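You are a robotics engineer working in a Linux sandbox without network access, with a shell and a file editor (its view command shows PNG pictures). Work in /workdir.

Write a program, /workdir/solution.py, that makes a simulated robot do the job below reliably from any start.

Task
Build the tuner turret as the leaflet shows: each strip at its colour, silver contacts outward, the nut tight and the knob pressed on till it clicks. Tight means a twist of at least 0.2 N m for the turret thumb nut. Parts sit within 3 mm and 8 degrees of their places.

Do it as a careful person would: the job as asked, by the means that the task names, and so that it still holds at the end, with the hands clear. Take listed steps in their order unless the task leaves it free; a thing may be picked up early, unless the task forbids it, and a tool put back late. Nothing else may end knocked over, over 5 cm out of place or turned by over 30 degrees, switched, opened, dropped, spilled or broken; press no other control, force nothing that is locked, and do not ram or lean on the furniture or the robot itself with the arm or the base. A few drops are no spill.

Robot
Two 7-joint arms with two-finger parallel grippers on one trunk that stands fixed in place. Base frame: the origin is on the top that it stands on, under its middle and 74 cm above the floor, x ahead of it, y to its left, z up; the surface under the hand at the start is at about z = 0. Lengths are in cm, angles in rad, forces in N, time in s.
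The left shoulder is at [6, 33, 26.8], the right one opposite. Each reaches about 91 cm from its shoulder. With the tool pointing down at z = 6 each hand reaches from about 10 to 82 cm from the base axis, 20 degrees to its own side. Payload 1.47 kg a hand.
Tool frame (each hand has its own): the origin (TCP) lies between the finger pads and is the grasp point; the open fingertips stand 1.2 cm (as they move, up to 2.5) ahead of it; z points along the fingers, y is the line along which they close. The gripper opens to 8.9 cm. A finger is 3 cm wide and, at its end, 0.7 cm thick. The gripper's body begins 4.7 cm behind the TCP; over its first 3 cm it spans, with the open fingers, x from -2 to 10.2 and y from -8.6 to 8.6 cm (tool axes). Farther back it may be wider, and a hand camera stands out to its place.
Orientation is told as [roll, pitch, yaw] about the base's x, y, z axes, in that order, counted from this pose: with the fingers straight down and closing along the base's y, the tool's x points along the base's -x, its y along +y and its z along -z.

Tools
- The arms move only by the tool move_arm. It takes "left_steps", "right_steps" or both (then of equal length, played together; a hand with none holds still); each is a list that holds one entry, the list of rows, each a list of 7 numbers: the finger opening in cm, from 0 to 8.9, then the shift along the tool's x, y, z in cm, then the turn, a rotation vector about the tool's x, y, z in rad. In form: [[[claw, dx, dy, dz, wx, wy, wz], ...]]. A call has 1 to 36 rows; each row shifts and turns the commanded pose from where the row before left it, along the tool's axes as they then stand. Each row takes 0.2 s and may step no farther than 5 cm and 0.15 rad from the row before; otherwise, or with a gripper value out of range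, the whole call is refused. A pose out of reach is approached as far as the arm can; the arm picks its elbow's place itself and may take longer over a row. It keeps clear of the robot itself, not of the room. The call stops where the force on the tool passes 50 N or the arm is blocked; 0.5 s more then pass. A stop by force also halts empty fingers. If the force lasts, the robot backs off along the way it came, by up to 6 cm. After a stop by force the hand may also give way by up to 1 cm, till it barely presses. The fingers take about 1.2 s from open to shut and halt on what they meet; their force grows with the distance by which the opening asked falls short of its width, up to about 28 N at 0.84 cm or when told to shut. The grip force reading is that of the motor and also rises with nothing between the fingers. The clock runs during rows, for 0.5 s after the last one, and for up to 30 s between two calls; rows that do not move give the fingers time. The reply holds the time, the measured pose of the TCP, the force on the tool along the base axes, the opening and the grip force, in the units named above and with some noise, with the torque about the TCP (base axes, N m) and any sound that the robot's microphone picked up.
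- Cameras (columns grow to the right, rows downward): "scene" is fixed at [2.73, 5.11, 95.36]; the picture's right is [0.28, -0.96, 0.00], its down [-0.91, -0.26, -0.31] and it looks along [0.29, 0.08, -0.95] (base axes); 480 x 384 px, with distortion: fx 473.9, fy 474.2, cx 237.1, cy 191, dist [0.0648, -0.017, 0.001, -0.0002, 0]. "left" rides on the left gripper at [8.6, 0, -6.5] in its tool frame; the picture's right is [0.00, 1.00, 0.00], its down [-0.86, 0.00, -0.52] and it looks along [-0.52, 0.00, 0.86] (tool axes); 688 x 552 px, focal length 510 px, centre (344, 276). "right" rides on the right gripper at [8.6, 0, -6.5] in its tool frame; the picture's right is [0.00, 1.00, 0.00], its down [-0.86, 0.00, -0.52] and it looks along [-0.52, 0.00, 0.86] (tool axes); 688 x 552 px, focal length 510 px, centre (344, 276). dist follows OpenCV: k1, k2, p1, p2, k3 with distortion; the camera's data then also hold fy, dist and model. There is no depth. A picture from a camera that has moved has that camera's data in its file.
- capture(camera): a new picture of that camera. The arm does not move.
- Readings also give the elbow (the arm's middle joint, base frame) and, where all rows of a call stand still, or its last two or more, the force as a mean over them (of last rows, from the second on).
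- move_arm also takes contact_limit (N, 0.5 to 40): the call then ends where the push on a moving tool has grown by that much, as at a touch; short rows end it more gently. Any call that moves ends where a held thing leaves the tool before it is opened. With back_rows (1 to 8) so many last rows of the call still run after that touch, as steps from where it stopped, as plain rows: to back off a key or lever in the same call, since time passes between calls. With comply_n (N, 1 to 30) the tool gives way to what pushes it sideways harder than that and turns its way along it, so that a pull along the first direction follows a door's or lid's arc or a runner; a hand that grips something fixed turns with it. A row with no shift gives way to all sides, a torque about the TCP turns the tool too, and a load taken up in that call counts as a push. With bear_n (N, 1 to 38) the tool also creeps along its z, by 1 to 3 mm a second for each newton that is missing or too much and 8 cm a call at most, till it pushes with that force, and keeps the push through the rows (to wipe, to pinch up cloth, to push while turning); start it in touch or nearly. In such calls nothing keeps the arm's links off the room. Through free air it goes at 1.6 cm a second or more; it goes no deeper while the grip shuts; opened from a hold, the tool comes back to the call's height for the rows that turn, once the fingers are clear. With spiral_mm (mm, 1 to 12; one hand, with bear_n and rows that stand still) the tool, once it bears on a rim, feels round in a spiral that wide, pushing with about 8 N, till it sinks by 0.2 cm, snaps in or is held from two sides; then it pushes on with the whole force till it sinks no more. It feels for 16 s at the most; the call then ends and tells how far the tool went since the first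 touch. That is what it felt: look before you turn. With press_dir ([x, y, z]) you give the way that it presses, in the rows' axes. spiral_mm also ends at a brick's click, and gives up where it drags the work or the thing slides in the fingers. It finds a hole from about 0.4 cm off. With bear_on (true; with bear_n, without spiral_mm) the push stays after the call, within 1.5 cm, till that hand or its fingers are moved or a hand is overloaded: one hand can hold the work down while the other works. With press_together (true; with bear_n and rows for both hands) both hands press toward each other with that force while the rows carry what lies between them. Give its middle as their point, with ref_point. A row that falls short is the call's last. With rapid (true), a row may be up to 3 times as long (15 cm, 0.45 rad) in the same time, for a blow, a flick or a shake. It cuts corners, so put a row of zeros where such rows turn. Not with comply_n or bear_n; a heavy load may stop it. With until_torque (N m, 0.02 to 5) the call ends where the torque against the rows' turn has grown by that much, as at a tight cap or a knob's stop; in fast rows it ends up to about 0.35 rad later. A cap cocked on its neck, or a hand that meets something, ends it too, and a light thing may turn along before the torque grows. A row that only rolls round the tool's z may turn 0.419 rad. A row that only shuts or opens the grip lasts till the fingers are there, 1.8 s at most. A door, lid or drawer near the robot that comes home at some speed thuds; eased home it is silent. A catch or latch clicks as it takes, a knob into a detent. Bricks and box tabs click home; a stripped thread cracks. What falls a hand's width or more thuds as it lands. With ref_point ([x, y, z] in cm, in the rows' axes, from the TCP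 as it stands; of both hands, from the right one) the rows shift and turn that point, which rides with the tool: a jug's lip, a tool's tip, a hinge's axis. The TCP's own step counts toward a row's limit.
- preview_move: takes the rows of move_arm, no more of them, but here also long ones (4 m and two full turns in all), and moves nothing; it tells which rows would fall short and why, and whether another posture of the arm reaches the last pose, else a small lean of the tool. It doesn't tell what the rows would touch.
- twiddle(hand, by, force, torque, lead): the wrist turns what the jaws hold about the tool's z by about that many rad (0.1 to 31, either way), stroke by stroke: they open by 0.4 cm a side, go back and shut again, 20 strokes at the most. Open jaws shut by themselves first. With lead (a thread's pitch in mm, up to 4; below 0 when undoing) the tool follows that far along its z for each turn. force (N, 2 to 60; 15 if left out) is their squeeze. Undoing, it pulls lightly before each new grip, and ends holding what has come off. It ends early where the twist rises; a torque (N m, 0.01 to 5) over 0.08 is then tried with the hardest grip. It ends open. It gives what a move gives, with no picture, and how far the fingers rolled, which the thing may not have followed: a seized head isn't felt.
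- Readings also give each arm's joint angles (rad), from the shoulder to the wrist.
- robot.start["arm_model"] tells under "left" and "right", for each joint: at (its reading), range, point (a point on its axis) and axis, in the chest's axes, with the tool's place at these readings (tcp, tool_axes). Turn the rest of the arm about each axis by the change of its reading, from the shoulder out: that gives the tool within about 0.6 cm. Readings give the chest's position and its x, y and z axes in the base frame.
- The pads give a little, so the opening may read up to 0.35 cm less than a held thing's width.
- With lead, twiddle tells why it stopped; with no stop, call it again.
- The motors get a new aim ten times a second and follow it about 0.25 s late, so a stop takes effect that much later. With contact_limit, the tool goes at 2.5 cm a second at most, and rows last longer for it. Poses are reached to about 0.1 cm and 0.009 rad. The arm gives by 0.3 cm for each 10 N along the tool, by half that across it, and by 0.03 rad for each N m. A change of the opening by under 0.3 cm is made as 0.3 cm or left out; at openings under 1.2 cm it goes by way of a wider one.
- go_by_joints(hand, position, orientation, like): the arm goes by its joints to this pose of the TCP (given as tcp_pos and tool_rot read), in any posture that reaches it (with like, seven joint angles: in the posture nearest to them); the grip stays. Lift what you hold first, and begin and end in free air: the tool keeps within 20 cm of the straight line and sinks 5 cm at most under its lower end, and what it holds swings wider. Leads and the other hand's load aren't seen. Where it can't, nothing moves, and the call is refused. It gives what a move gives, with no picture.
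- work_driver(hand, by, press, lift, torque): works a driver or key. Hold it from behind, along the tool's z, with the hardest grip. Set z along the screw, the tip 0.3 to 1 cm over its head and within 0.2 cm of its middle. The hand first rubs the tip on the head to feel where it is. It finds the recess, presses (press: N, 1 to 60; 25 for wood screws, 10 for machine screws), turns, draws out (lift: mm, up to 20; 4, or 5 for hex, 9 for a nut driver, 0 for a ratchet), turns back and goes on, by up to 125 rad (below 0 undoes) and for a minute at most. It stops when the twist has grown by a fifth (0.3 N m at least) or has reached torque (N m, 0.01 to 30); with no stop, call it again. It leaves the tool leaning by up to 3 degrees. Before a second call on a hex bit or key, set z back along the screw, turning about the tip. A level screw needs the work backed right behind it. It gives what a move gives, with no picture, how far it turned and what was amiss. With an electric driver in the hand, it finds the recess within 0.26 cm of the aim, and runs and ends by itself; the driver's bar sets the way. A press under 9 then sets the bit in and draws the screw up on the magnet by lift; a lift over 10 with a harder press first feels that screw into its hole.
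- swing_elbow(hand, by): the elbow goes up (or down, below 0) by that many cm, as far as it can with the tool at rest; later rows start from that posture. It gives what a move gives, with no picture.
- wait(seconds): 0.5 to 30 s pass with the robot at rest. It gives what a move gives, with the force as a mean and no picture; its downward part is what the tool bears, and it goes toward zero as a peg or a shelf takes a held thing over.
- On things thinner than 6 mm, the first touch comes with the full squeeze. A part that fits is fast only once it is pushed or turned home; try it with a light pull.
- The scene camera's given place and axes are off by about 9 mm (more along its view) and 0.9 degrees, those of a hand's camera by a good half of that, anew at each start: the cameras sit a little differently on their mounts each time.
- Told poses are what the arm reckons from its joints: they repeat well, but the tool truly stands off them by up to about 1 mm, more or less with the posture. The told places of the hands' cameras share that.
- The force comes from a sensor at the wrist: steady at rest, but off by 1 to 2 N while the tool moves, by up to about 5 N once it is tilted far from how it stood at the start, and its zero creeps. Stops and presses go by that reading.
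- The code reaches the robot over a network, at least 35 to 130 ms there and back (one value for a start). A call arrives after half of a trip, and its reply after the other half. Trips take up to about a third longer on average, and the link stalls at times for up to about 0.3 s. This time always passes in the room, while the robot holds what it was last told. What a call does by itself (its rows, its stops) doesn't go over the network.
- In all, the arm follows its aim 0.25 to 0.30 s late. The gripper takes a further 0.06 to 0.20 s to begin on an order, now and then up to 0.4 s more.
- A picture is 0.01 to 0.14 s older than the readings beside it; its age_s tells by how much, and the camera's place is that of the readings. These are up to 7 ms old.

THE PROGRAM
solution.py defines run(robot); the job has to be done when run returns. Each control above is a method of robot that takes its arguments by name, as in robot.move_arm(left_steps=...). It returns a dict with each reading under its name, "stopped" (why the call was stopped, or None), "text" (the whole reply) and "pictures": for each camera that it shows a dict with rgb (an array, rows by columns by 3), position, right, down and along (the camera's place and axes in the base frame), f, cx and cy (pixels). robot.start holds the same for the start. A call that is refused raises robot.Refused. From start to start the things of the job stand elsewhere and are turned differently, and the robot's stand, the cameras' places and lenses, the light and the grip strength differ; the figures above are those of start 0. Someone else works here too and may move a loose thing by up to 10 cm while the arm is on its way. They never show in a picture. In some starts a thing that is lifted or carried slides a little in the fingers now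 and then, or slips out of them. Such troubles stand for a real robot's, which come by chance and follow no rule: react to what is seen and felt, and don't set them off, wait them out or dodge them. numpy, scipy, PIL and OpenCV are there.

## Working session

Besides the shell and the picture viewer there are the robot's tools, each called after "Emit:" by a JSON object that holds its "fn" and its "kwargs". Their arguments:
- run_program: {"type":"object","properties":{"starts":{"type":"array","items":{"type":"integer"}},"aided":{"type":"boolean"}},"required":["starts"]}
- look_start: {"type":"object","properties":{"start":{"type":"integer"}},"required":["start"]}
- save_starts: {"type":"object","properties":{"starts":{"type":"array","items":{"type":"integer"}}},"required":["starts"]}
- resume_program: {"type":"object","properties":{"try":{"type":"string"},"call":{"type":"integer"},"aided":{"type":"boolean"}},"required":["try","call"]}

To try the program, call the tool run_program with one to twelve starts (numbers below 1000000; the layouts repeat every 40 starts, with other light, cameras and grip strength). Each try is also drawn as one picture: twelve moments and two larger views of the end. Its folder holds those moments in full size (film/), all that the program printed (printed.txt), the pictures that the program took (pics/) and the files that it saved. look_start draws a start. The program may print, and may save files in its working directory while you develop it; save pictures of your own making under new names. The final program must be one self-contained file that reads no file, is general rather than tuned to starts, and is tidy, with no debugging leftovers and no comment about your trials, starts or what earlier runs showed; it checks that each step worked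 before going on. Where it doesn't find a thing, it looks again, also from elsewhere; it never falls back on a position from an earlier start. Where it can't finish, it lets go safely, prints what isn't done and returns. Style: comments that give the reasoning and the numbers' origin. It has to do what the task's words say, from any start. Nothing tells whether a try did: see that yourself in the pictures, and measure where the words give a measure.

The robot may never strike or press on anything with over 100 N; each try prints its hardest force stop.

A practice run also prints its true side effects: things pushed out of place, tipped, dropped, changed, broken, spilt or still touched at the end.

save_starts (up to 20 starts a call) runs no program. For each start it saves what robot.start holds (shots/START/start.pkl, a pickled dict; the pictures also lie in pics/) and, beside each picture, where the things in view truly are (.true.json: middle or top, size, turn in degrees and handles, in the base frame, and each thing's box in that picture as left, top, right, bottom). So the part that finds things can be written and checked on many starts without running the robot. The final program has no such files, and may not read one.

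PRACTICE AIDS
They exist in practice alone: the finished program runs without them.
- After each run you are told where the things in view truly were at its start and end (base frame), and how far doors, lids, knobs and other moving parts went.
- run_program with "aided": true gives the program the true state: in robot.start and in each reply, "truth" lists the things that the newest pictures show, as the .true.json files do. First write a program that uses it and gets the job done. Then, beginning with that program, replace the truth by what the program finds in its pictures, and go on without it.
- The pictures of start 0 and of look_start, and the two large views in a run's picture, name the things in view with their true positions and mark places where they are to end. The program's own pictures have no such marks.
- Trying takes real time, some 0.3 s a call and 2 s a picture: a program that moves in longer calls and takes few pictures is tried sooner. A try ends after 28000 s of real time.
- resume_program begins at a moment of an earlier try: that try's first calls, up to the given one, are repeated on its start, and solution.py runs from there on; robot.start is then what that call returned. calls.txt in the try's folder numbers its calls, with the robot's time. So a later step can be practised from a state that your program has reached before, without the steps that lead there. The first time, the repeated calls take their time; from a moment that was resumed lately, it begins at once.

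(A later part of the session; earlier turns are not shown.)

```bash
cd /workdir && sed -n 1,420p src/g_task.py
```

```text
# ---------------------------------------------------------------------------------------------
# The job.
# ---------------------------------------------------------------------------------------------

FINGER = 2.5                # the fingertips stand this far ahead of the TCP when nearly shut
CARRY = TRAVEL_FLOOR + 0.5  # height of a carried thing's underside
SLOT_RADIUS = 3.3           # from the spindle to the middle of a seated strip's head
YAWS = np.arange(12) * PI / 6
# Close to its own column an arm only gets there with the hand leaning.
PITCHES = ((0.0,), (-0.17, 0.17), (-0.3, 0.3), (-0.45, 0.45), (-0.6, 0.6))
# Before they are screwed or pressed home, these two rest higher than their seats.
REST = {NUT: 14.0, KNOB: 14.95}
TIGHT = 0.27                # N m; the task asks for 0.2, and the pads slip on the nut at about 0.33


def grasp_pose(thing, place, yaw, pitch):
    """The tool pose that holds the thing at this place.

    A leaning finger, 3 cm wide, dips one corner; the low parts are taken near that corner."""
    R = tool_axes(yaw, pitch)
    x = np.clip(-3 * pitch, -0.9, 0.9) if isinstance(thing, Part) else 0.0
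    return place + (thing.tips + (1.5 - abs(x)) * abs(np.sin(pitch))) * UP - R @ [x, 0, FINGER], R


def approach(thing, yaw, pitch):
    """The way to a thing on the bench, for 1 cm up: along the fingers, which gets under the mast's beam.
    Only a strip has to leave its socket straight up."""
    along = tool_axes(yaw, pitch)[:, 2]
    return along / along[2] if isinstance(thing, Part) else UP


def way_down(place, way_up=UP):
    """Places on a straight line from carrying height to this one."""
    return [place + height * way_up for height in np.linspace(CARRY - place[2], 0, 4)]


def descent(thing, place, yaw, pitch, way_up=UP):
    return [grasp_pose(thing, point, yaw, pitch) for point in way_down(place, way_up)]


class Hold:
    """How a thing sits in a hand: its underside and its axes in the tool's frame."""

    def __init__(self, thing, hand, tool):
        self.thing, self.hand = thing, hand
        self.origin = thing.place, thing.yaw
        self.offset, self.axes = (thing.place - tool[0]) @ tool[1], tool[1].T @ turn(2, thing.yaw)

    def tool_pose(self, place, yaw):
        R = turn(2, yaw) @ self.axes.T
        return place - R @ self.offset, R

    def underside(self, tool):
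        return tool[0] + tool[1] @ self.offset

    def balls(self):
        points = np.vstack([circle(self.thing.radius, z, 4)[0] for z in np.arange(0.4, self.thing.height, 2)])
        return np.c_[self.offset + points @ self.axes.T, np.full(len(points), 0.4)]


class Job:
    def __init__(self, robot):
        self.rig = Rig(robot)
        self.strips = [Strip(slot) for slot in range(12)]
        self.drum = self.block = None       # x, y and yaw
        self.drums = {}                     # the drum as each calibrated arm reckons it, up to 0.2 cm apart
        self.views = []                     # of the whole bench
        self.done = []

    # ----- Getting to know the bench -----

    def look_at(self, target, distance, yaws, slant, hands=None):
        """A picture of `target` toward one of these yaws, or None if no hand gets there."""
        rig = self.rig
        stop = rig.travel((rig.stops(hands or self.drums or HANDS,
                                     {(yaw, spin): [look_pose(target, distance, yaw, slant, spin)]
                                      for yaw in yaws for spin in spins}, 8.9, cost=spins[-1])
                           for spins in ((0.0,), (-0.8, 0.8), (-1.6, 1.6), (-2.6, 2.6))), 8.9)
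        return stop and rig.look(stop.hand)

    def more_views(self):
        """Yields pictures of the bench piece by piece, for a thing that hasn't been found yet."""
        for x in (22, 6, 38):
            for y in self.rig.wall - np.array([46, 68, 24]):
                view = self.look_at(np.array([x, y, 0]), 40, YAWS, 0.25)
                if view:
                    yield view

    def find(self, name, finder):
        """What the finder makes of the pictures of the bench; more are taken until it succeeds."""
        for extra in chain([[]], ([view] for view in self.more_views())):
            self.views += extra
            found = finder(self.views)
            if found is not None:
                return found
        raise Trouble(f"the {name} wasn't found")

    def prepare(self):
        rig = self.rig
        wall = find_wall(rig.view("left", rig.robot.start["pictures"]["left"]))
        rig.wall = wall or SHOULDER["left"][1] + 15         # while unseen, as close as the arm allows
        tag("survey")
        for hand, y in (("right", -12), ("right", 14), ("left", min(rig.wall - 20, 48))):
            view = self.look_at(np.array([26, y, 0]), 48, (0.5, -0.5, 0, PI / 2, -PI / 2), 0.0, [hand])
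            self.views += [view] if view else []
        rig.wall = wall or self.find("wall", lambda views: find_wall(views[-1]))
        self.drum = self.find("drum", find_drum)
        leaflets = find_leaflets(*bench_map(self.views))
        if leaflets:
            rig.solids = {f"leaflet {k}": solid for k, solid in enumerate(leaflets)}
        # Other jobs stand to the right, with a leaflet each and a picture tube 20 cm tall.
        rig.solids["neighbours"] = Solid(self.drum[:2] + [40, -100], LEAFLET_TOP, half=(46, 50))
        tag("cal")
        for hand in HANDS:
            self.calibrate(hand)
        if not self.drums:
            raise Trouble("no camera made out the drum")
        rig.solids.update(spindle=Solid(self.drum, SPINDLE_TOP, radius=0.3, gap=0.0), drum=Solid(self.drum, 9.7, radius=4.5),
                          base=Solid(self.drum, 1.4, half=(6.8, 6.8), yaw=self.drum[2]))
        self.block = self.find("block of strips", lambda views: find_block(views, rig.wall))
        tag("block")
        self.read_block()

    def calibrate(self, hand):
        """Looks at the drum from all round, with the tool upright as it will be at work."""
        rig, views = self.rig, []
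        stops = rig.stops([hand], {k: [(at_height(self.drum, 21.5) + 2 * heading(yaw), tool_axes(yaw))]
                                   for k, yaw in enumerate(YAWS)}, 6.0)
        sides = np.unique([stop.choice for stop in stops if stop.cost < AWKWARD])
        for count in (4, 3) if len(sides) >= 4 else ():
            for side in sides[np.linspace(4 - count, len(sides), count, endpoint=False).astype(int)]:
                if rig.travel([[stop for stop in stops if stop.choice == side]], 6.0):
                    views.append(rig.look(hand))
            # A view from straight above tells a shift of the camera from a tilt.
            if rig.travel([rig.stops([hand], {(yaw, side): [look_pose(at_height(self.drum, 0) + side * heading(yaw + PI / 2), 30, yaw)]
                                              for yaw in YAWS[sides] for side in (-5, 5)}, 6.0)], 6.0):
                views.append(rig.look(hand))
            drum, support = calibrate(views, self.drum) if len(views) >= 4 else (None, 0)
            if support > 0.5:
                self.drum = self.drums[hand] = drum
                return

    def read_block(self):
        """Looks at the strips twice, from their front or back, so that no glare falsifies a colour."""
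        sides = self.block[2] + np.array([0, PI])
        looks = (self.look_at(at_height(self.block, 5), 30, sides + offset, CAMERA_TILT) for offset in (0.25, -0.25, 0.0, 0.4, -0.4))
        views = list(islice(filter(None, looks), 2))
        if not views:
            raise Trouble("the strips can't be seen from close by")
        block = np.mean([align_block(view, self.block) for view in views], 0)
        self.block, sockets = read_block(views, block)
        self.rig.solids["block"] = Solid(block, HEAD_TOP, half=BLOCK_HALF, yaw=block[2])
        for strip, socket in zip(self.strips, sockets):
            strip.place = at_height(block, HEAD_TOP - strip.height) + turn(2, self.block[2]) @ SOCKETS[socket]
            strip.yaw = self.block[2]

    def search(self, part, views):
        """Finds a part in these pictures, else round its last place, else anywhere on the bench."""
        last = part.place
        gone = [place for other in PARTS[:PARTS.index(part)] for place in other.misses + [other.place]]    # old pictures show them

        def doubt(place):
            # The job's parts are laid out within 33 cm of the drum; a part that was moved is within 10 of where it was.
            astray = abs(place[1] - self.drum[1]) - 33 if last is None else norm(place - last[:2]) - 12
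            return np.clip(0.03 * astray, 0, 0.3) + 0.3 * sum(norm(place - spot[:2]) < 1.5 for spot in part.misses + gone)

        nearby = (self.look_at(last, 36, YAWS[k:k + 4], 0.3) for k in (0, 4, 8) if last is not None)
        best = -1, None, None
        for batch in chain([views], ([view] for view in chain(nearby, self.more_views()) if view)):
            for view in batch:
                for score, place in spot_part(view, part):
                    if score - doubt(place) > best[0]:
                        best = score - doubt(place), at_height(place, 0), view
            if best[0] > 0.62:
                break
        log("search", part.name, best[:2])
        if best[0] < 0.3:
            raise Trouble(f"the {part.name} wasn't found")
        _, part.place, part.view = best

    # ----- Taking a thing -----

    def seats(self, thing):
        """Where the thing belongs, and the yaws at which it may be put there."""
        if isinstance(thing, Strip):
            angle = self.drum[2] + SLOT_ANGLES[thing.slot]
            return at_height(self.drum, thing.seat) + SLOT_RADIUS * heading(angle), [angle]
        return at_height(self.drum, thing.seat), YAWS

    def grasps(self, thing, hands, goal, goal_yaws):
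        """Yields tiers of stops over the thing from which it can be taken and brought to `goal`."""
        rig, strip = self.rig, isinstance(thing, Strip)
        # A strip fits between its neighbours only when it is held by its flanks.
        turns = (PI, 0.0) if strip else YAWS
        crowding = {angle: 0.0 if strip else 20 * clutter(thing.view, thing, angle) for angle in turns}
        for pitches in PITCHES:
            tier = []
            for hand, pitch in product(hands, pitches):
                starts = rig.stops([hand], {angle: descent(thing, thing.place, thing.yaw + angle, pitch,
                                                           approach(thing, angle, pitch)) for angle in turns},
                                   thing.width + 1.8, cost=3 * abs(pitch))
                ends = rig.stops([hand] if starts else [],
                                 {angle: descent(thing, goal, goal_yaws[0] + angle, pitch) for angle in turns}, thing.width + 1)
                for start in starts:
                    onward = [end for end in ends if end.choice == start.choice or not strip]
                    if onward:
                        costs = toil(start.posture, np.array([end.posture for end in onward])) + [end.cost for end in onward]
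                        tier.append(start._replace(cost=start.cost + costs.min() - 1 + crowding[start.choice],
                                                   choice=(thing.yaw + start.choice, pitch)))
            yield tier

    def locate(self, thing, view):
        """Corrects the thing's place by a close look."""
        if isinstance(thing, Strip):
            place = find_head(view, thing.place, thing.yaw)
        else:
            place = find_part(view, thing, thing.place)
        if place is None:
            thing.misses.append(thing.place)
            raise Setback(f"the {thing.name} isn't where it was")
        thing.place = at_height(place, thing.place[2])
        compare(thing)

    def take(self, thing, stop):
        """Takes the thing from this stop above it."""
        rig, hand = self.rig, stop.hand
        log("take", thing.name, hand, stop.choice, thing.place)
        rig.way_up = approach(thing, *stop.choice)
        heights = (9.5,) if isinstance(thing, Strip) else (CARRY, 6.0)
        for height in heights if hand in self.drums else ():
            rig.glide(hand, *grasp_pose(thing, thing.place + height * rig.way_up, *stop.choice))
            self.locate(thing, rig.look(hand))
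        rig.glide(hand, *grasp_pose(thing, thing.place + 2.5 * rig.way_up, *stop.choice))
        rig.glide(hand, *grasp_pose(thing, thing.place, *stop.choice), step=0.5, contact_limit=6)
        if norm(rig.pose(hand)[0] - grasp_pose(thing, thing.place, *stop.choice)[0]) > 0.3:
            raise Setback(f"the fingers met something over the {thing.name}")
        hold = Hold(thing, hand, rig.aim[hand])
        if abs(rig.grip(hand, 0.0) - thing.width) > 0.3:
            raise Setback(f"the fingers missed the {thing.name}")
        rig.holds[hand] = hold
        rig.rise(hand)
        return hold

    def fetch(self, thing):
        """Takes the thing with a hand that can also fit it."""
        rig, claw = self.rig, thing.width + 1.8
        stop = rig.travel(self.grasps(thing, self.drums, *self.seats(thing)), claw)
        if stop:
            return self.take(thing, stop)
        if isinstance(thing, Part):
            # Either hand may first bring it out to a free spot in the middle, where both get at it.
            spot, view = self.free_spot(), self.look_at(thing.place, 28, YAWS, 0.35)
            if spot is not None and view:
                self.locate(thing, view)
                stop = rig.travel(self.grasps(thing, HANDS, spot, YAWS), claw)
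            if stop:
                self.put_down(self.take(thing, stop), spot, YAWS)
                raise Setback(f"the {thing.name} has to be taken anew")
        raise Trouble(f"no arm reaches the {thing.name}")

    # ----- Putting it somewhere -----

    def carry(self, hold, place, yaws):
        """Brings the thing over a place; returns the yaw at which it got there, or None."""
        rig = self.rig
        stop = rig.travel([rig.stops([hold.hand], {yaw: [hold.tool_pose(point, yaw) for point in way_down(place)] for yaw in yaws})])
        return stop and stop.choice

    def sink(self, hold, place, yaw, slack):
        """Lowers the thing to a place, feeling for the hole where it sticks; tells whether it got there."""
        rig, hand = self.rig, hold.hand
        rig.glide(hand, *hold.tool_pose(place - 0.3 * UP, yaw), step=0.3, contact_limit=5)
        for feel in ({}, {"spiral_mm": 3}, {"spiral_mm": 3}, None):
            there = hold.underside(rig.pose(hand))[2] < place[2] + slack
            if there or feel is None:
                return there
            rig.rows(hand, [[0.0, *STILL]] * 3, bear_n=4, press_dir=(-hold.axes[:, 2]).tolist(), **feel)

    def let_go(self, hold):
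        del self.rig.holds[hold.hand]
        self.rig.grip(hold.hand, hold.thing.width + 1.0)
        self.rig.rise(hold.hand)

    def free_spot(self):
        """A place near the middle of the bench with 6 cm of bare bench round it, well off anything tall."""
        free = cv2.distanceTransform(bench_map(self.views)[0].astype(np.uint8), cv2.DIST_L2, 5) * MAP_STEP > 6
        for solid in self.rig.solids.values():
            free &= solid.distance(MAP + 3 * UP) > 9 if solid.top > 3 else True
        return MAP[free][norm(MAP[free] - [30, 5, 0]).argmin()] if free.any() else None

    def put_back(self, hold):
        place, yaw = hold.origin
        if isinstance(hold.thing, Strip):
            self.put_down(hold, place, [yaw])
        else:
            spot = self.free_spot()
            self.put_down(hold, place if spot is None else spot, YAWS)

    def put_down(self, hold, place, yaws):
        """Sets a part on the bench or a strip into a socket."""
        rig, strip = self.rig, isinstance(hold.thing, Strip)
        yaw = self.carry(hold, place, yaws)
        if yaw is None:
            raise Trouble(f"the {hold.thing.name} can't be put down")
        rig.glide(hold.hand, *hold.tool_pose(place + 3.5 * UP, yaw))
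        self.sink(hold, place, yaw, 1.2 if strip else 1.0)
        self.let_go(hold)
        hold.thing.place, hold.thing.yaw = place, yaw if strip else 0.0

    def insert(self, hold):
        """Puts a strip into its slot or a part on the spindle."""
        rig, thing, hand = self.rig, hold.thing, hold.hand
        seat, yaws = self.seats(thing)
        # A strip is let go 1.4 cm early, before the fingers meet its neighbours' heads, and slides home.
        mouth, depth, slack = (DRUM_TOP + 3.5, thing.seat + 1.7, 0.7) if isinstance(thing, Strip) else (
            SPINDLE_TOP + 0.6, REST.get(thing, thing.seat), 0.7)
        yaw = self.carry(hold, seat, yaws)
        for _ in range(0 if yaw is None else 3):
            # Looking at the drum from the very posture of the fitting takes out the arm's own error.
            view = rig.look(hand)
            compare(thing, hold, rig.pose(hand))
            place = seat + at_height(sight_drum(view, self.drums[hand]) - self.drum[:2], 0)
            rig.glide(hand, *hold.tool_pose(at_height(place, mouth), yaw), step=1.5)
            if self.sink(hold, at_height(place, depth), yaw, slack):
                tool = rig.pose(hand)
                self.let_go(hold)
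                return tool
            rig.rise(hand)
        self.put_back(hold)
        raise Setback(f"the {thing.name} didn't go into place")

    def fit(self, thing):
        rig = self.rig
        if isinstance(thing, Part):
            self.search(thing, self.views)
        for _ in range(8):
            try:
                hold = self.fetch(thing)
                tool = self.insert(hold)
                if thing is STAR:
                    self.true_star(hold.hand, tool)
                elif isinstance(thing, Strip):
                    self.check_strip(thing, hold.hand, tool)
                return
            except Setback as setback:
                reason = setback
                log("SETBACK", setback, getattr(setback, "place", ""))
                if isinstance(setback, Slip) and isinstance(thing, Part):
                    thing.place = at_height(setback.place, 0)
            if rig.claw[rig.busy] < thing.width + 1:
                rig.grip(rig.busy, thing.width + 1.0)
            rig.rise(rig.busy)
            if isinstance(thing, Part):
                self.search(thing, [rig.look(rig.busy)])
        raise Trouble(reason)

    # ----- Finishing touches -----

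    def check_strip(self, strip, hand, tool):
        """Looks whether the strip, let go from the pose `tool`, slid home, and pushes it there if not."""
        rig, (seat, (yaw,)) = self.rig, self.seats(strip)
        rig.swivel(hand, 0.4)               # else the spindle may hide the head
        view = rig.look(hand)
        lift = head_lift(view, seat + at_height(sight_drum(view, self.drums[hand]) - self.drum[:2], 0), yaw)
        log("lift", lift)
        if lift < 0.35:
            return
        # Shut fingertips that lean meet the head at its edge, 0.6 cm off its middle.
        along = tool[1][:, 2]
        home = seat + (strip.height + 0.6 * norm(along[:2]) / -along[2]) * UP - FINGER * along
        rig.grip(hand, 0.0)
        rig.glide(hand, home + 3 * UP, tool[1])
        rig.glide(hand, home - 0.1 * UP, step=0.3, contact_limit=10)
        stuck = rig.pose(hand)[0][2] > home[2] + 0.25
        rig.rise(hand)
        if stuck:
            raise Trouble(f"the {strip.name} doesn't go all the way into its slot")

    def true_star(self, hand, tool):
        """Turns the star till its teeth point at the strips. Its hub has flats, so any grip turns it a
        little, but not one from the pose `tool` in which it was let go."""
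        rig, seat = self.rig, at_height(self.drums[hand], STAR.seat)
        for _ in range(4):
            pose, support = fit_star(rig.look(hand), seat)
            off = wrap(pose[2] - self.drum[2], PI / 6)
            log("star", support, np.degrees(off))
            if abs(off) < 0.05:
                return
            rig.glide(hand, tool[0] + 2 * UP, tool[1])
            rig.glide(hand, tool[0] + 0.05 * UP, step=0.5, contact_limit=6)
            rig.grip(hand, 0.0)
            tool = seat + turn(2, -off) @ (tool[0] - seat), turn(2, -off) @ tool[1]
            rig.glide(hand, tool[0] + 0.05 * UP, tool[1])
            rig.grip(hand, STAR.width + 1.0)
            rig.rise(hand)
        raise Trouble("the detent star doesn't stay in line with the strips")

    def over_spindle(self, thing, height, claw, rolls):
        """Brings an upright hand over the spindle, with room to go down to the thing at `height` and to
        roll by one of `rolls`. Returns the hand, its yaw, that roll and the spindle's place."""
        rig, place = self.rig, at_height(self.drum, height)
        stop = rig.travel((rig.stops(self.drums, {(yaw, roll): descent(thing, place, yaw, 0.0) for yaw in YAWS}, claw, k, roll)
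                           for k, roll in enumerate(rolls)), claw)
        if stop is None:
            raise Trouble(f"no hand gets straight over the {thing.name}")
        return stop.hand, *stop.choice, sight_drum(rig.look(stop.hand), self.drums[stop.hand])

    def tighten(self):
        """Runs the nut down its six turns with a light grip, then pulls it tight with the hardest."""
        rig, claw, height = self.rig, NUT.width + 1.2, REST[NUT]
        hand, yaw, roll, centre = self.over_spindle(NUT, NUT.seat, claw, (2.4, 1.2))
        wanted, firm, seated = TIGHT, 0, False
        for _ in range(int(55 / roll) + 10):
            rig.glide(hand, *grasp_pose(NUT, at_height(centre, height), yaw, 0.0), claw=claw, step=1.0)
            if not seated:
                seated = rig.call("twiddle", hand=hand, by=roll, force=15, torque=0.08, lead=1.25)["stopped"]
                rig.aim[hand] = rig.pose(hand)
                height = max(NUT.seat, height - 0.125 * roll / (2 * PI))
                continue
            rig.grip(hand, 0.0)
```

```bash
cd /workdir && cat src/a_head.py src/b_arm.py src/c_room.py; sed -n 420,480p src/g_task.py; cat dev/build.py dev/hooks.py dev/rep.sh dev/sub.py
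```

```text
from collections import namedtuple
from functools import cached_property
from itertools import chain, islice, product

import cv2
import numpy as np
from scipy.optimize import least_squares, linear_sum_assignment
from scipy.spatial.transform import Rotation

PI = np.pi
UP = np.array([0.0, 0.0, 1.0])
HANDS = ("left", "right")


def turn(axis, angle):
    """Rotation matrices about base axis 0, 1 or 2, for one angle or an array of them."""
    angle = np.asarray(angle, float)
    i, j = (axis + 1) % 3, (axis + 2) % 3
    R = np.zeros(angle.shape + (3, 3))
    R[..., axis, axis] = 1
    R[..., i, i] = R[..., j, j] = np.cos(angle)
    R[..., j, i] = np.sin(angle)
    R[..., i, j] = -np.sin(angle)
    return R


def rotation(vector):
    return cv2.Rodrigues(np.asarray(vector, float))[0]


def rotation_vector(R):
    return Rotation.from_matrix(R).as_rotvec()


def wrap(angle, period=2 * PI):
    return (angle + period / 2) % period - period / 2


def heading(angle):
    return np.array([np.cos(angle), np.sin(angle), 0.0])


def at_height(place, z):
    return np.array([place[0], place[1], z], float)


def norm(v):
    return np.linalg.norm(v, axis=-1)


TOOL_DOWN = np.diag([-1.0, 1.0, -1.0])      # the tool's axes at roll = pitch = yaw = 0


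def tool_axes(yaw, pitch=0.0, roll=0.0):
    """The tool's axes; the camera then rides on the side that faces away from `yaw`."""
    return turn(2, yaw) @ turn(1, pitch) @ turn(0, roll) @ TOOL_DOWN


def tool_angles(R):
    return Rotation.from_matrix(R @ TOOL_DOWN).as_euler("xyz")
# ---------------------------------------------------------------------------------------------
# The arms: kinematics and shape. The lengths are those of robot.start["arm_model"]. Both arms
# are built alike; the left one reads its joints 1, 3, 5 and 7 with the opposite sign.
# ---------------------------------------------------------------------------------------------

SHOULDER = {"left": np.array([6.0, 33.0, 26.8]), "right": np.array([6.0, -33.0, 26.8])}
SIGN = {"left": np.array([-1, 1, -1, 1, -1, 1, -1]), "right": np.ones(7)}
UPPER_ARM = np.array([5.25, 0.0, 29.3])
FOREARM = np.array([-7.75, 0.0, 34.25])
WRIST = np.array([-7.6, 0.0, 24.7])
FLANGE = np.diag([-1.0, -1.0, 1.0])
JOINT_LOW = np.array([-3.054, -2.025, -3.054, -0.052, -3.054, -1.658, -3.054])
JOINT_HIGH = np.array([3.054, 2.059, 3.054, 3.159, 3.054, 3.107, 3.054])


def link_frames(hand, q):
    """Origins (n, 7, 3) and axes (n, 7, 3, 3) of links 1 to 6 and of the tool, for n postures."""
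    q = np.atleast_2d(q)
    axes, R = [], np.eye(3)
    for joint in range(7):
        R = R @ turn(1 if joint % 2 else 2, q[:, joint])
        axes.append(R)
    shoulder = np.broadcast_to(SHOULDER[hand], (len(q), 3))
    elbow = shoulder + axes[2] @ UPPER_ARM
    wrist = elbow + axes[3] @ FOREARM
    axes[6] = axes[6] @ FLANGE
    origins = [shoulder, shoulder, shoulder, elbow, wrist, wrist, wrist + axes[5] @ WRIST]
    return np.stack(origins, 1), np.stack(axes, 1)


def tool_pose(hand, q):
    origins, axes = link_frames(hand, q)
    return origins[0, 6], axes[0, 6]


def postures(hand, place, R, rolls):
    """All postures that reach a tool pose with the last joint at one of the angles `rolls`."""
    R6 = R @ FLANGE @ turn(2, -rolls)
    reach = place - R6 @ WRIST - SHOULDER[hand]
    a, b = norm(UPPER_ARM), norm(FOREARM)
    bend = (norm(reach) ** 2 - a * a - b * b) / (2 * a * b)
    ok = np.abs(bend) < 1
    R6, reach, rolls = R6[ok], reach[ok], rolls[ok]
    q4 = np.arccos(bend[ok]) + np.arctan2(UPPER_ARM[0], UPPER_ARM[2]) - np.arctan2(FOREARM[0], FOREARM[2])
    # The elbow may swivel round the line from shoulder to wrist. Joint 5's axis has to stand
    # square to joint 6's, which leaves two places on that circle.
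    line = turn(1, -q4) @ UPPER_ARM + FOREARM
    line /= norm(line)[:, None]
    u = reach / norm(reach)[:, None]
    across = R6[:, :, 1] - u * (R6[:, :, 1] * u).sum(1, keepdims=True)
    cosine = -line[:, 2] * (R6[:, :, 1] * u).sum(1) / (line[:, 0] * norm(across) + 1e-12)
    across /= norm(across)[:, None] + 1e-12
    ok = np.abs(cosine) < 1
    sine = np.sqrt(np.clip(1 - cosine ** 2, 0, 1))
    found = []
    for side in (1, -1):
        v = cosine[:, None] * across + side * sine[:, None] * np.cross(u, across)
        z = line[:, 2:] * u + line[:, :1] * v
        x = line[:, :1] * u - line[:, 2:] * v
        R4 = np.stack([x, np.cross(z, x), z], 2)
        W = R4.transpose(0, 2, 1) @ R6
        q5, q6 = np.arctan2(-W[:, 0, 1], W[:, 1, 1]), np.arctan2(-W[:, 2, 0], W[:, 2, 2])
        S = R4 @ turn(1, -q4)
        for s in (1, -1):
            found.append(np.stack([np.arctan2(s * S[:, 1, 2], s * S[:, 0, 2]),
                                   s * np.arccos(np.clip(S[:, 2, 2], -1, 1)),
                                   np.arctan2(s * S[:, 2, 1], -s * S[:, 2, 0]), q4, q5, q6, rolls], 1)[ok])
    q = np.vstack(found)
    return q[((q > JOINT_LOW) & (q < JOINT_HIGH)).all(1)]


def _balls(link, *pieces):
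    """Rows of (link, x, y, z, radius) that fill the capsules (start, end, radius) of one link."""
    rows = []
    for start, end, radius in pieces:
        n = int(np.ceil(norm(np.subtract(end, start)) / (0.8 * radius))) + 1
        rows += [(link, *p, radius) for p in np.linspace(start, end, n)]
    return rows


# The links' outlines as balls in each link's own frame, measured in the cameras' pictures.
ARM_BALLS = np.array(
    _balls(0, ((0, 0, -12), (0, 0, 0), 4.9), ((0, -3.7, 0), (0, -7.5, 0), 5.2))
    + _balls(1, ((0, -7.5, 4), (0, -7.5, 11), 5.0), ((0, -3.7, 11.5), (0, 0, 12), 5.2))
    + _balls(2, ((0, 0, 16), (5.25, 0, 29.3), 4.9), ((5.25, 4, 29.3), (5.25, 8, 29.3), 4.8))
    + _balls(3, ((-2.5, 8, 3.2), (-7.75, 7.5, 9.7), 4.6), ((-7.75, 3.7, 10.2), (-7.75, 0, 10.7), 4.7),
             ((-7.75, 0, 14.7), (-7.75, 0, 18.7), 4.5))
    + _balls(4, ((0, 0, -11.5), (0, 0, -11.5), 4.4), ((0, 3.5, -9), (0, 6.5, -5.5), 3.3),
             ((0, 6, -2.7), (0, 6, -2.7), 3.5), ((0, -1, 0), (0, 5, 0), 4.3))
    + _balls(5, ((-3.8, 0, 0), (-7.6, 0, 0), 4.4), ((-7.6, 0, 3.2), (-7.6, 0, 9.5), 4.2)))


def hand_balls(opening):
    """Rows of (x, y, z, radius) in the tool's frame: housing, knuckles, fingers and camera."""
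    w = opening / 2
    rows = [(-3.8, 0, -11, 2.2), (8.9, 0, -6.9, 2.3), (6, 0, -9.7, 1.5)]
    for s in (1, -1):
        rows += [(0, 2 * s, -13, 3.3), (0, 2.6 * s, -9.5, 3.0), (0, s * (w / 2 + 3), -7, 2.3),
                 (0, s * (w + 2.3), -4.3, 2.3), (0, s * (w + 0.7), -1.5, 1.7), (0, s * (w + 0.4), 0.9, 1.6)]
    return np.array(rows)


def arm_balls(hand, q, tool_balls):
    """Centres (n, m, 3), radii (m) and link numbers (m) of the arm with this outline of its tool."""
    balls = np.vstack([ARM_BALLS, np.c_[np.full(len(tool_balls), 6), tool_balls]])
    link = balls[:, 0].astype(int)
    origins, axes = link_frames(hand, q)
    return origins[:, link] + np.einsum("nmij,mj->nmi", axes[:, link], balls[:, 1:4]), balls[:, 4], link
# ---------------------------------------------------------------------------------------------
# The room and the ways through it. The robot keeps clear of itself but not of the room, and its
# left elbow works a hand's width from a wall, so every posture and every way is checked here.
# ---------------------------------------------------------------------------------------------

MAST_BALLS = np.array(_balls(0, ((0, 0, 0), (0, 0, 2), 5.2), ((0, 0, 7), (0, 0, 7), 4.0),
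                             ((-9, 0, 11), (3.5, 0, 11), 3.0), ((-1, 0, 14), (-16, 0, 72), 2.6),
                             ((-12, 0, 80), (-12, 0, 80), 10.0)))[:, 1:]
TRAVEL_FLOOR = 17.5         # between places all of the hand stays above the 16.2 cm spindle
# The back wall stands 66 cm or more ahead, and no work lies farther than 50 cm; nor any to the
# right of the right arm's elbow.
FARTHEST, RIGHTMOST = 61.0, -80.0
JOINT_WEIGHT = np.array([1.0, 1.0, 0.8, 0.8, 0.5, 0.5, 0.3])
# Under way the robot's elbow strays up to 0.1 rad from the plan; the first counts of Space.margins allow for that.
UNDER_WAY = (2.5, 1.5, 0.0, 0.0, 1.0, 1.5, 1.5)
ROLLS = np.arange(-2.95, 2.95, 0.0125)


class Solid:
    """An upright box with rounded corners, from which the arms keep `gap` cm away.

    `lean` tips it backward by that much for each cm up."""

    def __init__(self, place, top, radius=0.0, half=(0.0, 0.0), yaw=0.0, lean=0.0, gap=0.3):
        self.place, self.top, self.radius, self.gap = at_height(place, 0), top, radius, gap
        self.half, self.axes, self.lean = np.array(half), turn(2, yaw), lean

    def distance(self, points):
        local = (points - self.place) @ self.axes
        local[..., 0] -= self.lean * local[..., 2]
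        outside = np.abs(local[..., :2]) - self.half
        aside = norm(np.maximum(outside, 0)) + np.minimum(outside.max(-1), 0) - self.radius
        aside /= np.hypot(1, self.lean)
        above = local[..., 2] - self.top
        return np.where((aside > 0) & (above > 0), np.hypot(aside, above), np.maximum(aside, above))


def column_balls(hand):
    """The column that an arm stands on, its foot and the sockets at its back."""
    x, y, _ = SHOULDER[hand]
    return np.array(_balls(0, ((x, y, 3), (x, y, 11), 5.2), ((x, y, -3), (x, y, -3), 7.5),
                           ((x - 7, y, 4), (x - 7, y, 7), 3.5)))[:, 1:]


def ball_gaps(centres, radii, others):
    """The least gap of each of n sets of balls to the fixed balls `others` (rows x, y, z, radius)."""
    square = (centres ** 2).sum(-1)[..., None] + (others[:, :3] ** 2).sum(-1) - 2 * centres @ others[:, :3].T
    return (np.sqrt(np.maximum(square, 0)) - radii[:, None] - others[:, 3]).min((1, 2))


class Space:
    """What one arm has to keep clear of while the other stands still."""

    def __init__(self, hand, tool_balls, other_balls, wall, solids):
        self.hand, self.tool_balls, self.wall, self.solids = hand, tool_balls, wall, solids
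        self.other, self.column = other_balls, column_balls(hand)
        link = np.r_[ARM_BALLS[:, 0], np.full(len(tool_balls), 6)]
        self.pairs = np.nonzero((link[None] - link[:, None] >= 3) | ((link[:, None] == 4) & (link[None] == 6)))
        # The robot refuses to bring its wrist within about 3 cm of its own upper arm.
        self.pair_gaps = np.where(link[self.pairs[0]] < 3, 3.5, 1.0)

    def margins(self, q, low=False):
        """For n postures, what there is to spare on each count; below 0 means too close, 3 is ample.

        `low` is for the straight moves down to the work, where the fingers go between things."""
        q = np.atleast_2d(q)
        centres, radii, link = arm_balls(self.hand, q, self.tool_balls)
        i, j = self.pairs
        outer = link >= 3
        bulky = outer & np.r_[np.ones(len(ARM_BALLS), bool), self.tool_balls[:, 2] < -3] if low else outer
        lowest = (centres[..., 2] - radii)[:, bulky].min(1)
        # The robot itself lifts an elbow that is less than about 16 cm over its shoulder.
        origins = link_frames(self.hand, q)[0] - SHOULDER[self.hand]
        elbow, line = origins[:, 3], origins[:, 4] / norm(origins[:, 4])[:, None]
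        along = (elbow * line).sum(1)
        highest = along * line[:, 2] + np.sqrt(np.maximum(0, (norm(elbow) ** 2 - along ** 2) * (1 - line[:, 2] ** 2)))
        to_wall = self.wall - centres[..., 1] - radii
        counts = [to_wall[:, link < 5].min(1) - 3.0, to_wall[:, link >= 5].min(1) - 1.5,
                  (np.minimum(FARTHEST - centres[..., 0], centres[..., 1] - RIGHTMOST) - radii).min(1),
                  (norm(centres[:, i] - centres[:, j]) - radii[i] - radii[j] - self.pair_gaps).min(1),
                  ball_gaps(centres[:, outer], radii[outer], np.vstack([self.column, MAST_BALLS])) - 1.0,
                  ball_gaps(centres[:, ~outer], radii[~outer], MAST_BALLS) - 2.0,
                  ball_gaps(centres, radii, self.other) - 2.5,
                  10 * (lowest - (1.0 if low else TRAVEL_FLOOR)),
                  15 * (np.minimum(q - JOINT_LOW, JOINT_HIGH - q).min(1) - 0.12),
                  15 * (2.6 - np.abs(q[:, 0] + q[:, 2])),       # the forearm never swings round behind the robot
                  elbow[:, 2] - np.minimum(16.0, highest - 2.0)]
        counts += [4 * ((s.distance(centres[:, bulky]) - radii[bulky]).min(1) - s.gap) for s in self.solids]
        return np.stack(counts, 1)

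    def options(self, poses, roll=0.0):
        """Postures for the first of these tool poses from which the hand can go straight on to the
        others and there turn its last joint by `roll`, with the least margin that each meets."""
        q = postures(self.hand, *poses[0], ROLLS)
        q = q[link_frames(self.hand, q)[0][:, 3, 2] > 28] if len(q) else q
        if not len(q):
            return q, np.zeros(0)
        q = q[np.unique(np.round(q / 0.2), axis=0, return_index=True)[1]]
        spare = self.margins(q, low=poses[0][0][2] < TRAVEL_FLOOR).min(1)
        q, spare = q[spare > -1], spare[spare > -1]
        now = q
        for place, R in poses[1:]:
            after = postures(self.hand, place, R, ROLLS)
            if not len(after) or not len(q):
                return q[:0], spare[:0]
            # In move_arm the joints change as little as they can.
            change = norm(after[None] - now[:, None])
            now = after[change.argmin(1)]
            spare = np.minimum(spare, np.minimum(self.margins(now, low=True).min(1), 10 * (1.0 - change.min(1))))
        for angle in np.arange(roll, 0, -0.4) if len(q) else ():
            spare = np.minimum(spare, self.margins(now + angle * np.eye(7)[6], low=True).min(1))
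        return q, spare

    def route(self, start, goal):
        """Postures that lead from start to goal by straight, clear lines of the joints, or None."""
        ends = self.margins([start, goal])
        wanted = np.r_[UNDER_WAY, np.zeros(ends.shape[1] - len(UNDER_WAY))]

        def reach(a, b):
            """The last clear posture on the line from a to b."""
            q = np.linspace(a, b, int(np.abs((b - a) * JOINT_WEIGHT).max() / 0.04) + 2)
            # From a tight end the room has to grow, by 2 cm for each rad.
            grown = ends + 2.0 * np.sign(wanted) * norm((q[:, None] - [start, goal]) * JOINT_WEIGHT)[..., None]
            clear = (self.margins(q) >= np.minimum(grown.min(1), wanted) - 0.15).all(1)
            return b if clear.all() else q[max(0, clear.argmin() - 2)]

        if reach(start, goal) is goal:
            return [start, goal]
        rng = np.random.default_rng(int(1000 * abs(start.sum())))
        trees = [[[start]], [[goal]]]           # two random trees; each node is its way from the root

        def grow(tree, aim):
            way = min(tree, key=lambda w: norm((w[-1] - aim) * JOINT_WEIGHT))
            end = reach(way[-1], aim)
            if end is aim or norm(end - way[-1]) > 0.1:
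                tree.append(way + [end])
                return tree[-1]
            return way

        for attempt in range(800):
            aim = start + (goal - start) * rng.uniform() + rng.normal(size=7) * min(1.5, 0.3 + attempt / 60)
            near, far = trees[attempt % 2], trees[1 - attempt % 2]
            first = grow(near, np.clip(aim, JOINT_LOW, JOINT_HIGH))
            second = grow(far, first[-1])
            if second[-1] is first[-1]:
                break
        else:
            return None
        way = first + second[-2::-1]
        way = way[::-1] if attempt % 2 else way
        for _ in range(40):                     # cut corners
            if len(way) < 3:
                break
            i, j = np.sort(rng.choice(len(way) - 1, 2, replace=False))
            a, b = (way[k] + (way[k + 1] - way[k]) * rng.choice([0, rng.uniform(), 1]) for k in (i, j))
            if norm(b - a) > 0.05 and reach(a, b) is b:
                way = way[:i + 1] + [a, b] + way[j + 1:]
                way = [q for k, q in enumerate(way) if k == 0 or norm(q - way[k - 1]) > 1e-9]
        short = [way[0]]
        while short[-1] is not way[-1]:         # and drop the stops that aren't needed
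            k = next(k for k, q in enumerate(way) if q is short[-1])
            short.append(next((q for q in way[:k + 1:-1] if reach(short[-1], q) is q), way[k + 1]))
        return short
            rig.grip(hand, 0.0)
            # The torque is counted from the grip's own, so it has to be reached three times.
            if rig.rows(hand, [[0.0, 0, 0, 0, 0, 0, 0.05]] * 20, until_torque=wanted)["stopped"]:
                firm += 1
            else:
                wanted, seated = max(0.23, wanted - 0.02), firm > 0
            rig.grip(hand, claw)
            if firm == 3:
                break
        rig.rise(hand)
        if firm < 3:
            raise Trouble("the thumb nut didn't get tight")

    def press_knob(self):
        """Presses on the middle of the knob with the fingers shut, harder each time, until it clicks."""
        rig = self.rig
        hand, _, _, centre = self.over_spindle(KNOB, KNOB.seat + KNOB.height - KNOB.tips, 0.0, (0.0,))
        rig.glide(hand, at_height(centre, KNOB.seat + KNOB.height - 0.3 + FINGER), step=0.2, contact_limit=4)
        clicked = any("heard: snap" in rig.rows(hand, [[0.0, *STILL]] * 15, bear_n=force)["text"] for force in (28, 33, 38))
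        rig.rise(hand)
        if not clicked:
            raise Trouble("the knob didn't click")

    def build(self):
        """The leaflet's steps: the strips by their numbers, then the stack on the spindle."""
        self.prepare()
        for thing in self.strips + PARTS:
            tag(thing.name)
            self.fit(thing)
            if thing is NUT:
                self.tighten()
            if thing is KNOB:
                self.press_knob()
            self.done.append(thing)

    def withdraw(self):
        for hold in list(self.rig.holds.values()):
            self.put_back(hold)
        for hand in HANDS:
            self.rig.rise(hand)
            self.rig.park(hand)


def run(robot):
    job = Job(robot)
    try:
        job.build()
    except Trouble as trouble:
        print(f"Stopped: {trouble}. Not done:", ", ".join(thing.name for thing in job.strips + PARTS if thing not in job.done))
    try:
        job.withdraw()
    except Trouble as trouble:
        print(f"The arms aren't put away: {trouble}.")
"""python dev/build.py [extra.py ...]: joins src/*.py (and the extras) into solution.py"""
import glob,sys
parts=[open(f).read().strip('\n') for f in sorted(glob.glob('/workdir/src/*.py'))+sys.argv[1:]]
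open('/workdir/solution.py','w').write('\n\n\n'.join(parts)+'\n')
import pickle
np.set_printoptions(precision=2,suppress=True,linewidth=220)
_N=[0]; _LOG=open('log.txt','w'); TAG=['']; TRUTH={}
def log(*a): print(*a,file=_LOG,flush=True)
def keep(rig,hand,reply):
    _N[0]+=1; pic=dict(reply['pictures'][hand]); name=f'v{_N[0]:03d}_{hand}_{TAG[0]}'
    for t in reply.get('truth') or []: TRUTH[t['name']]=t
    cv2.imwrite(name+'.png',pic.pop('rgb')[:,:,::-1])
    pickle.dump(dict(pic=pic,tcp=rig.pose(hand)[0],hand=hand,opening=rig.opening(hand),truth=reply.get('truth'),mount=rig.lens[hand].mount.copy(),gain=rig.lens[hand].gain.copy(),q=rig.joints(hand),hold=(rig.holds[hand].offset,rig.holds[hand].axes) if hand in rig.holds else None),open(name+'.pkl','wb'))
    log('picture',name)
_call=Rig.call
def _logged(self,control,**k):
    try: o=_call(self,control,**k)
    except Setback:
        log('LOST in',control,self.now['time_s'],self.now['stopped'],[l[:160] for l in self.now['text'].split('\n') if 'heard' in l]); raise
    extra=[l[:160] for l in o['text'].split('\n') if not any(l.startswith(x) for x in('time_s','left_','right_','chest','left joints','right joints','head','stops so'))]
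    h=k.get('hand') or ('left' if 'left_steps' in k else 'right')
    if control!='wait' and (control!='go_by_joints' or extra):
        log(f"  {control} {h} t={o['time_s']} p={o[h+'_tcp_pos']} F={o[h+'_ft_force']} o={o[h+'_opening']}",{a:b for a,b in k.items() if 'steps' not in a and a not in('press_dir','like','orientation','hand')} or '',extra or '')
    for hand,hold in self.holds.items():
        t=truth_of(hold.thing,{t['name']:t for t in o.get('truth') or []})
        if t:
            tool=self.pose(hand); A=tool[1]@hold.axes; e=(np.array(t['centre'])-hold.underside(tool)-A[:,2]*t['size'][2]/2)@tool[1]
            dt=t['tilt']-np.degrees(np.arccos(np.clip(A[2,2],-1,1)))
            if norm(e-getattr(hold,'_e',0))>0.25 or abs(dt-getattr(hold,'_t',0))>3:
                log('SLID',hold.thing.name,o['time_s'],control,e,'dtilt',round(dt),t['centre'],'open',o[hand+'_opening']); hold._e=e; hold._t=dt
    if any('leant' in l for l in extra): print('LEANT',o['time_s'],extra)
    return o
Rig.call=_logged
def tag(name): TAG[0]=name.replace(' strip','').split()[-1]; log('=====',name)
def compare(thing,hold=None,tool=None):
    key=thing.name.replace(' strip',' channel')
    for n,t in TRUTH.items():
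        if n.startswith(key) or (key.split()[-1] in n and 'channel' not in key):
            if hold is None: mid=thing.place+UP*t['size'][2]/2; yaw=thing.yaw
            else: A=tool[1]@hold.axes; mid=hold.underside(tool)+A[:,2]*t['size'][2]/2; yaw=np.arctan2(A[1,0],A[0,0])
            e=np.array(t['centre'])-mid
            log('TRUTH',n,'held' if hold else 'lying','err',e if hold is None else e@tool[1],'tilt',t.get('tilt'),'dyaw',round(np.degrees(wrap(np.radians(t['yaw']-90)-yaw,PI/6)),1))

def truth_of(thing,T):
    key=thing.name.replace(' strip',' channel')
    for n,t in T.items():
        if n.startswith(key) or (key.split()[-1] in n and 'channel' not in key): return t
#!/bin/bash
# short report of runs
for d in "$@"; do echo "## $d $(cat $d/printed.txt | cut -c1-300 | tail -4)"; 
grep -h "SETBACK\|SLID\|LOST\|^refused\|no route\|stopped.*blocked\|^search\|^leg.*off \(0\.[3-9]\|[1-9]\)\|^lift \(0\.[3-9]\|[1-9]\)" $d/log.txt | grep -v "^search.*\(1\.0\|0\.[89]\)[0-9]*), arr" | cut -c1-200 | head -${N:-14}
echo "spirals $(grep -c spiral_mm $d/log.txt) legs $(grep -c '^leg' $d/log.txt) twiddles $(grep -c twiddle $d/log.txt) firm $(grep until_torque $d/log.txt | grep -c stopped)/$(grep -c until_torque $d/log.txt) snap $(grep -c snap $d/log.txt) thud $(grep -c thud $d/log.txt)"; done
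def sub(p,*pairs):
    p='/workdir/'+p; s=open(p).read()
    for a,b in pairs:
        assert s.count(a)==1,(p,s.count(a),a); s=s.replace(a,b)
    open(p,'w').write(s)
def cut(p,a,b,new):
    p='/workdir/'+p; s=open(p).read(); i=s.index(a); j=s.index(b,i) if b else len(s)
    open(p,'w').write(s[:i]+new+s[j:])
```

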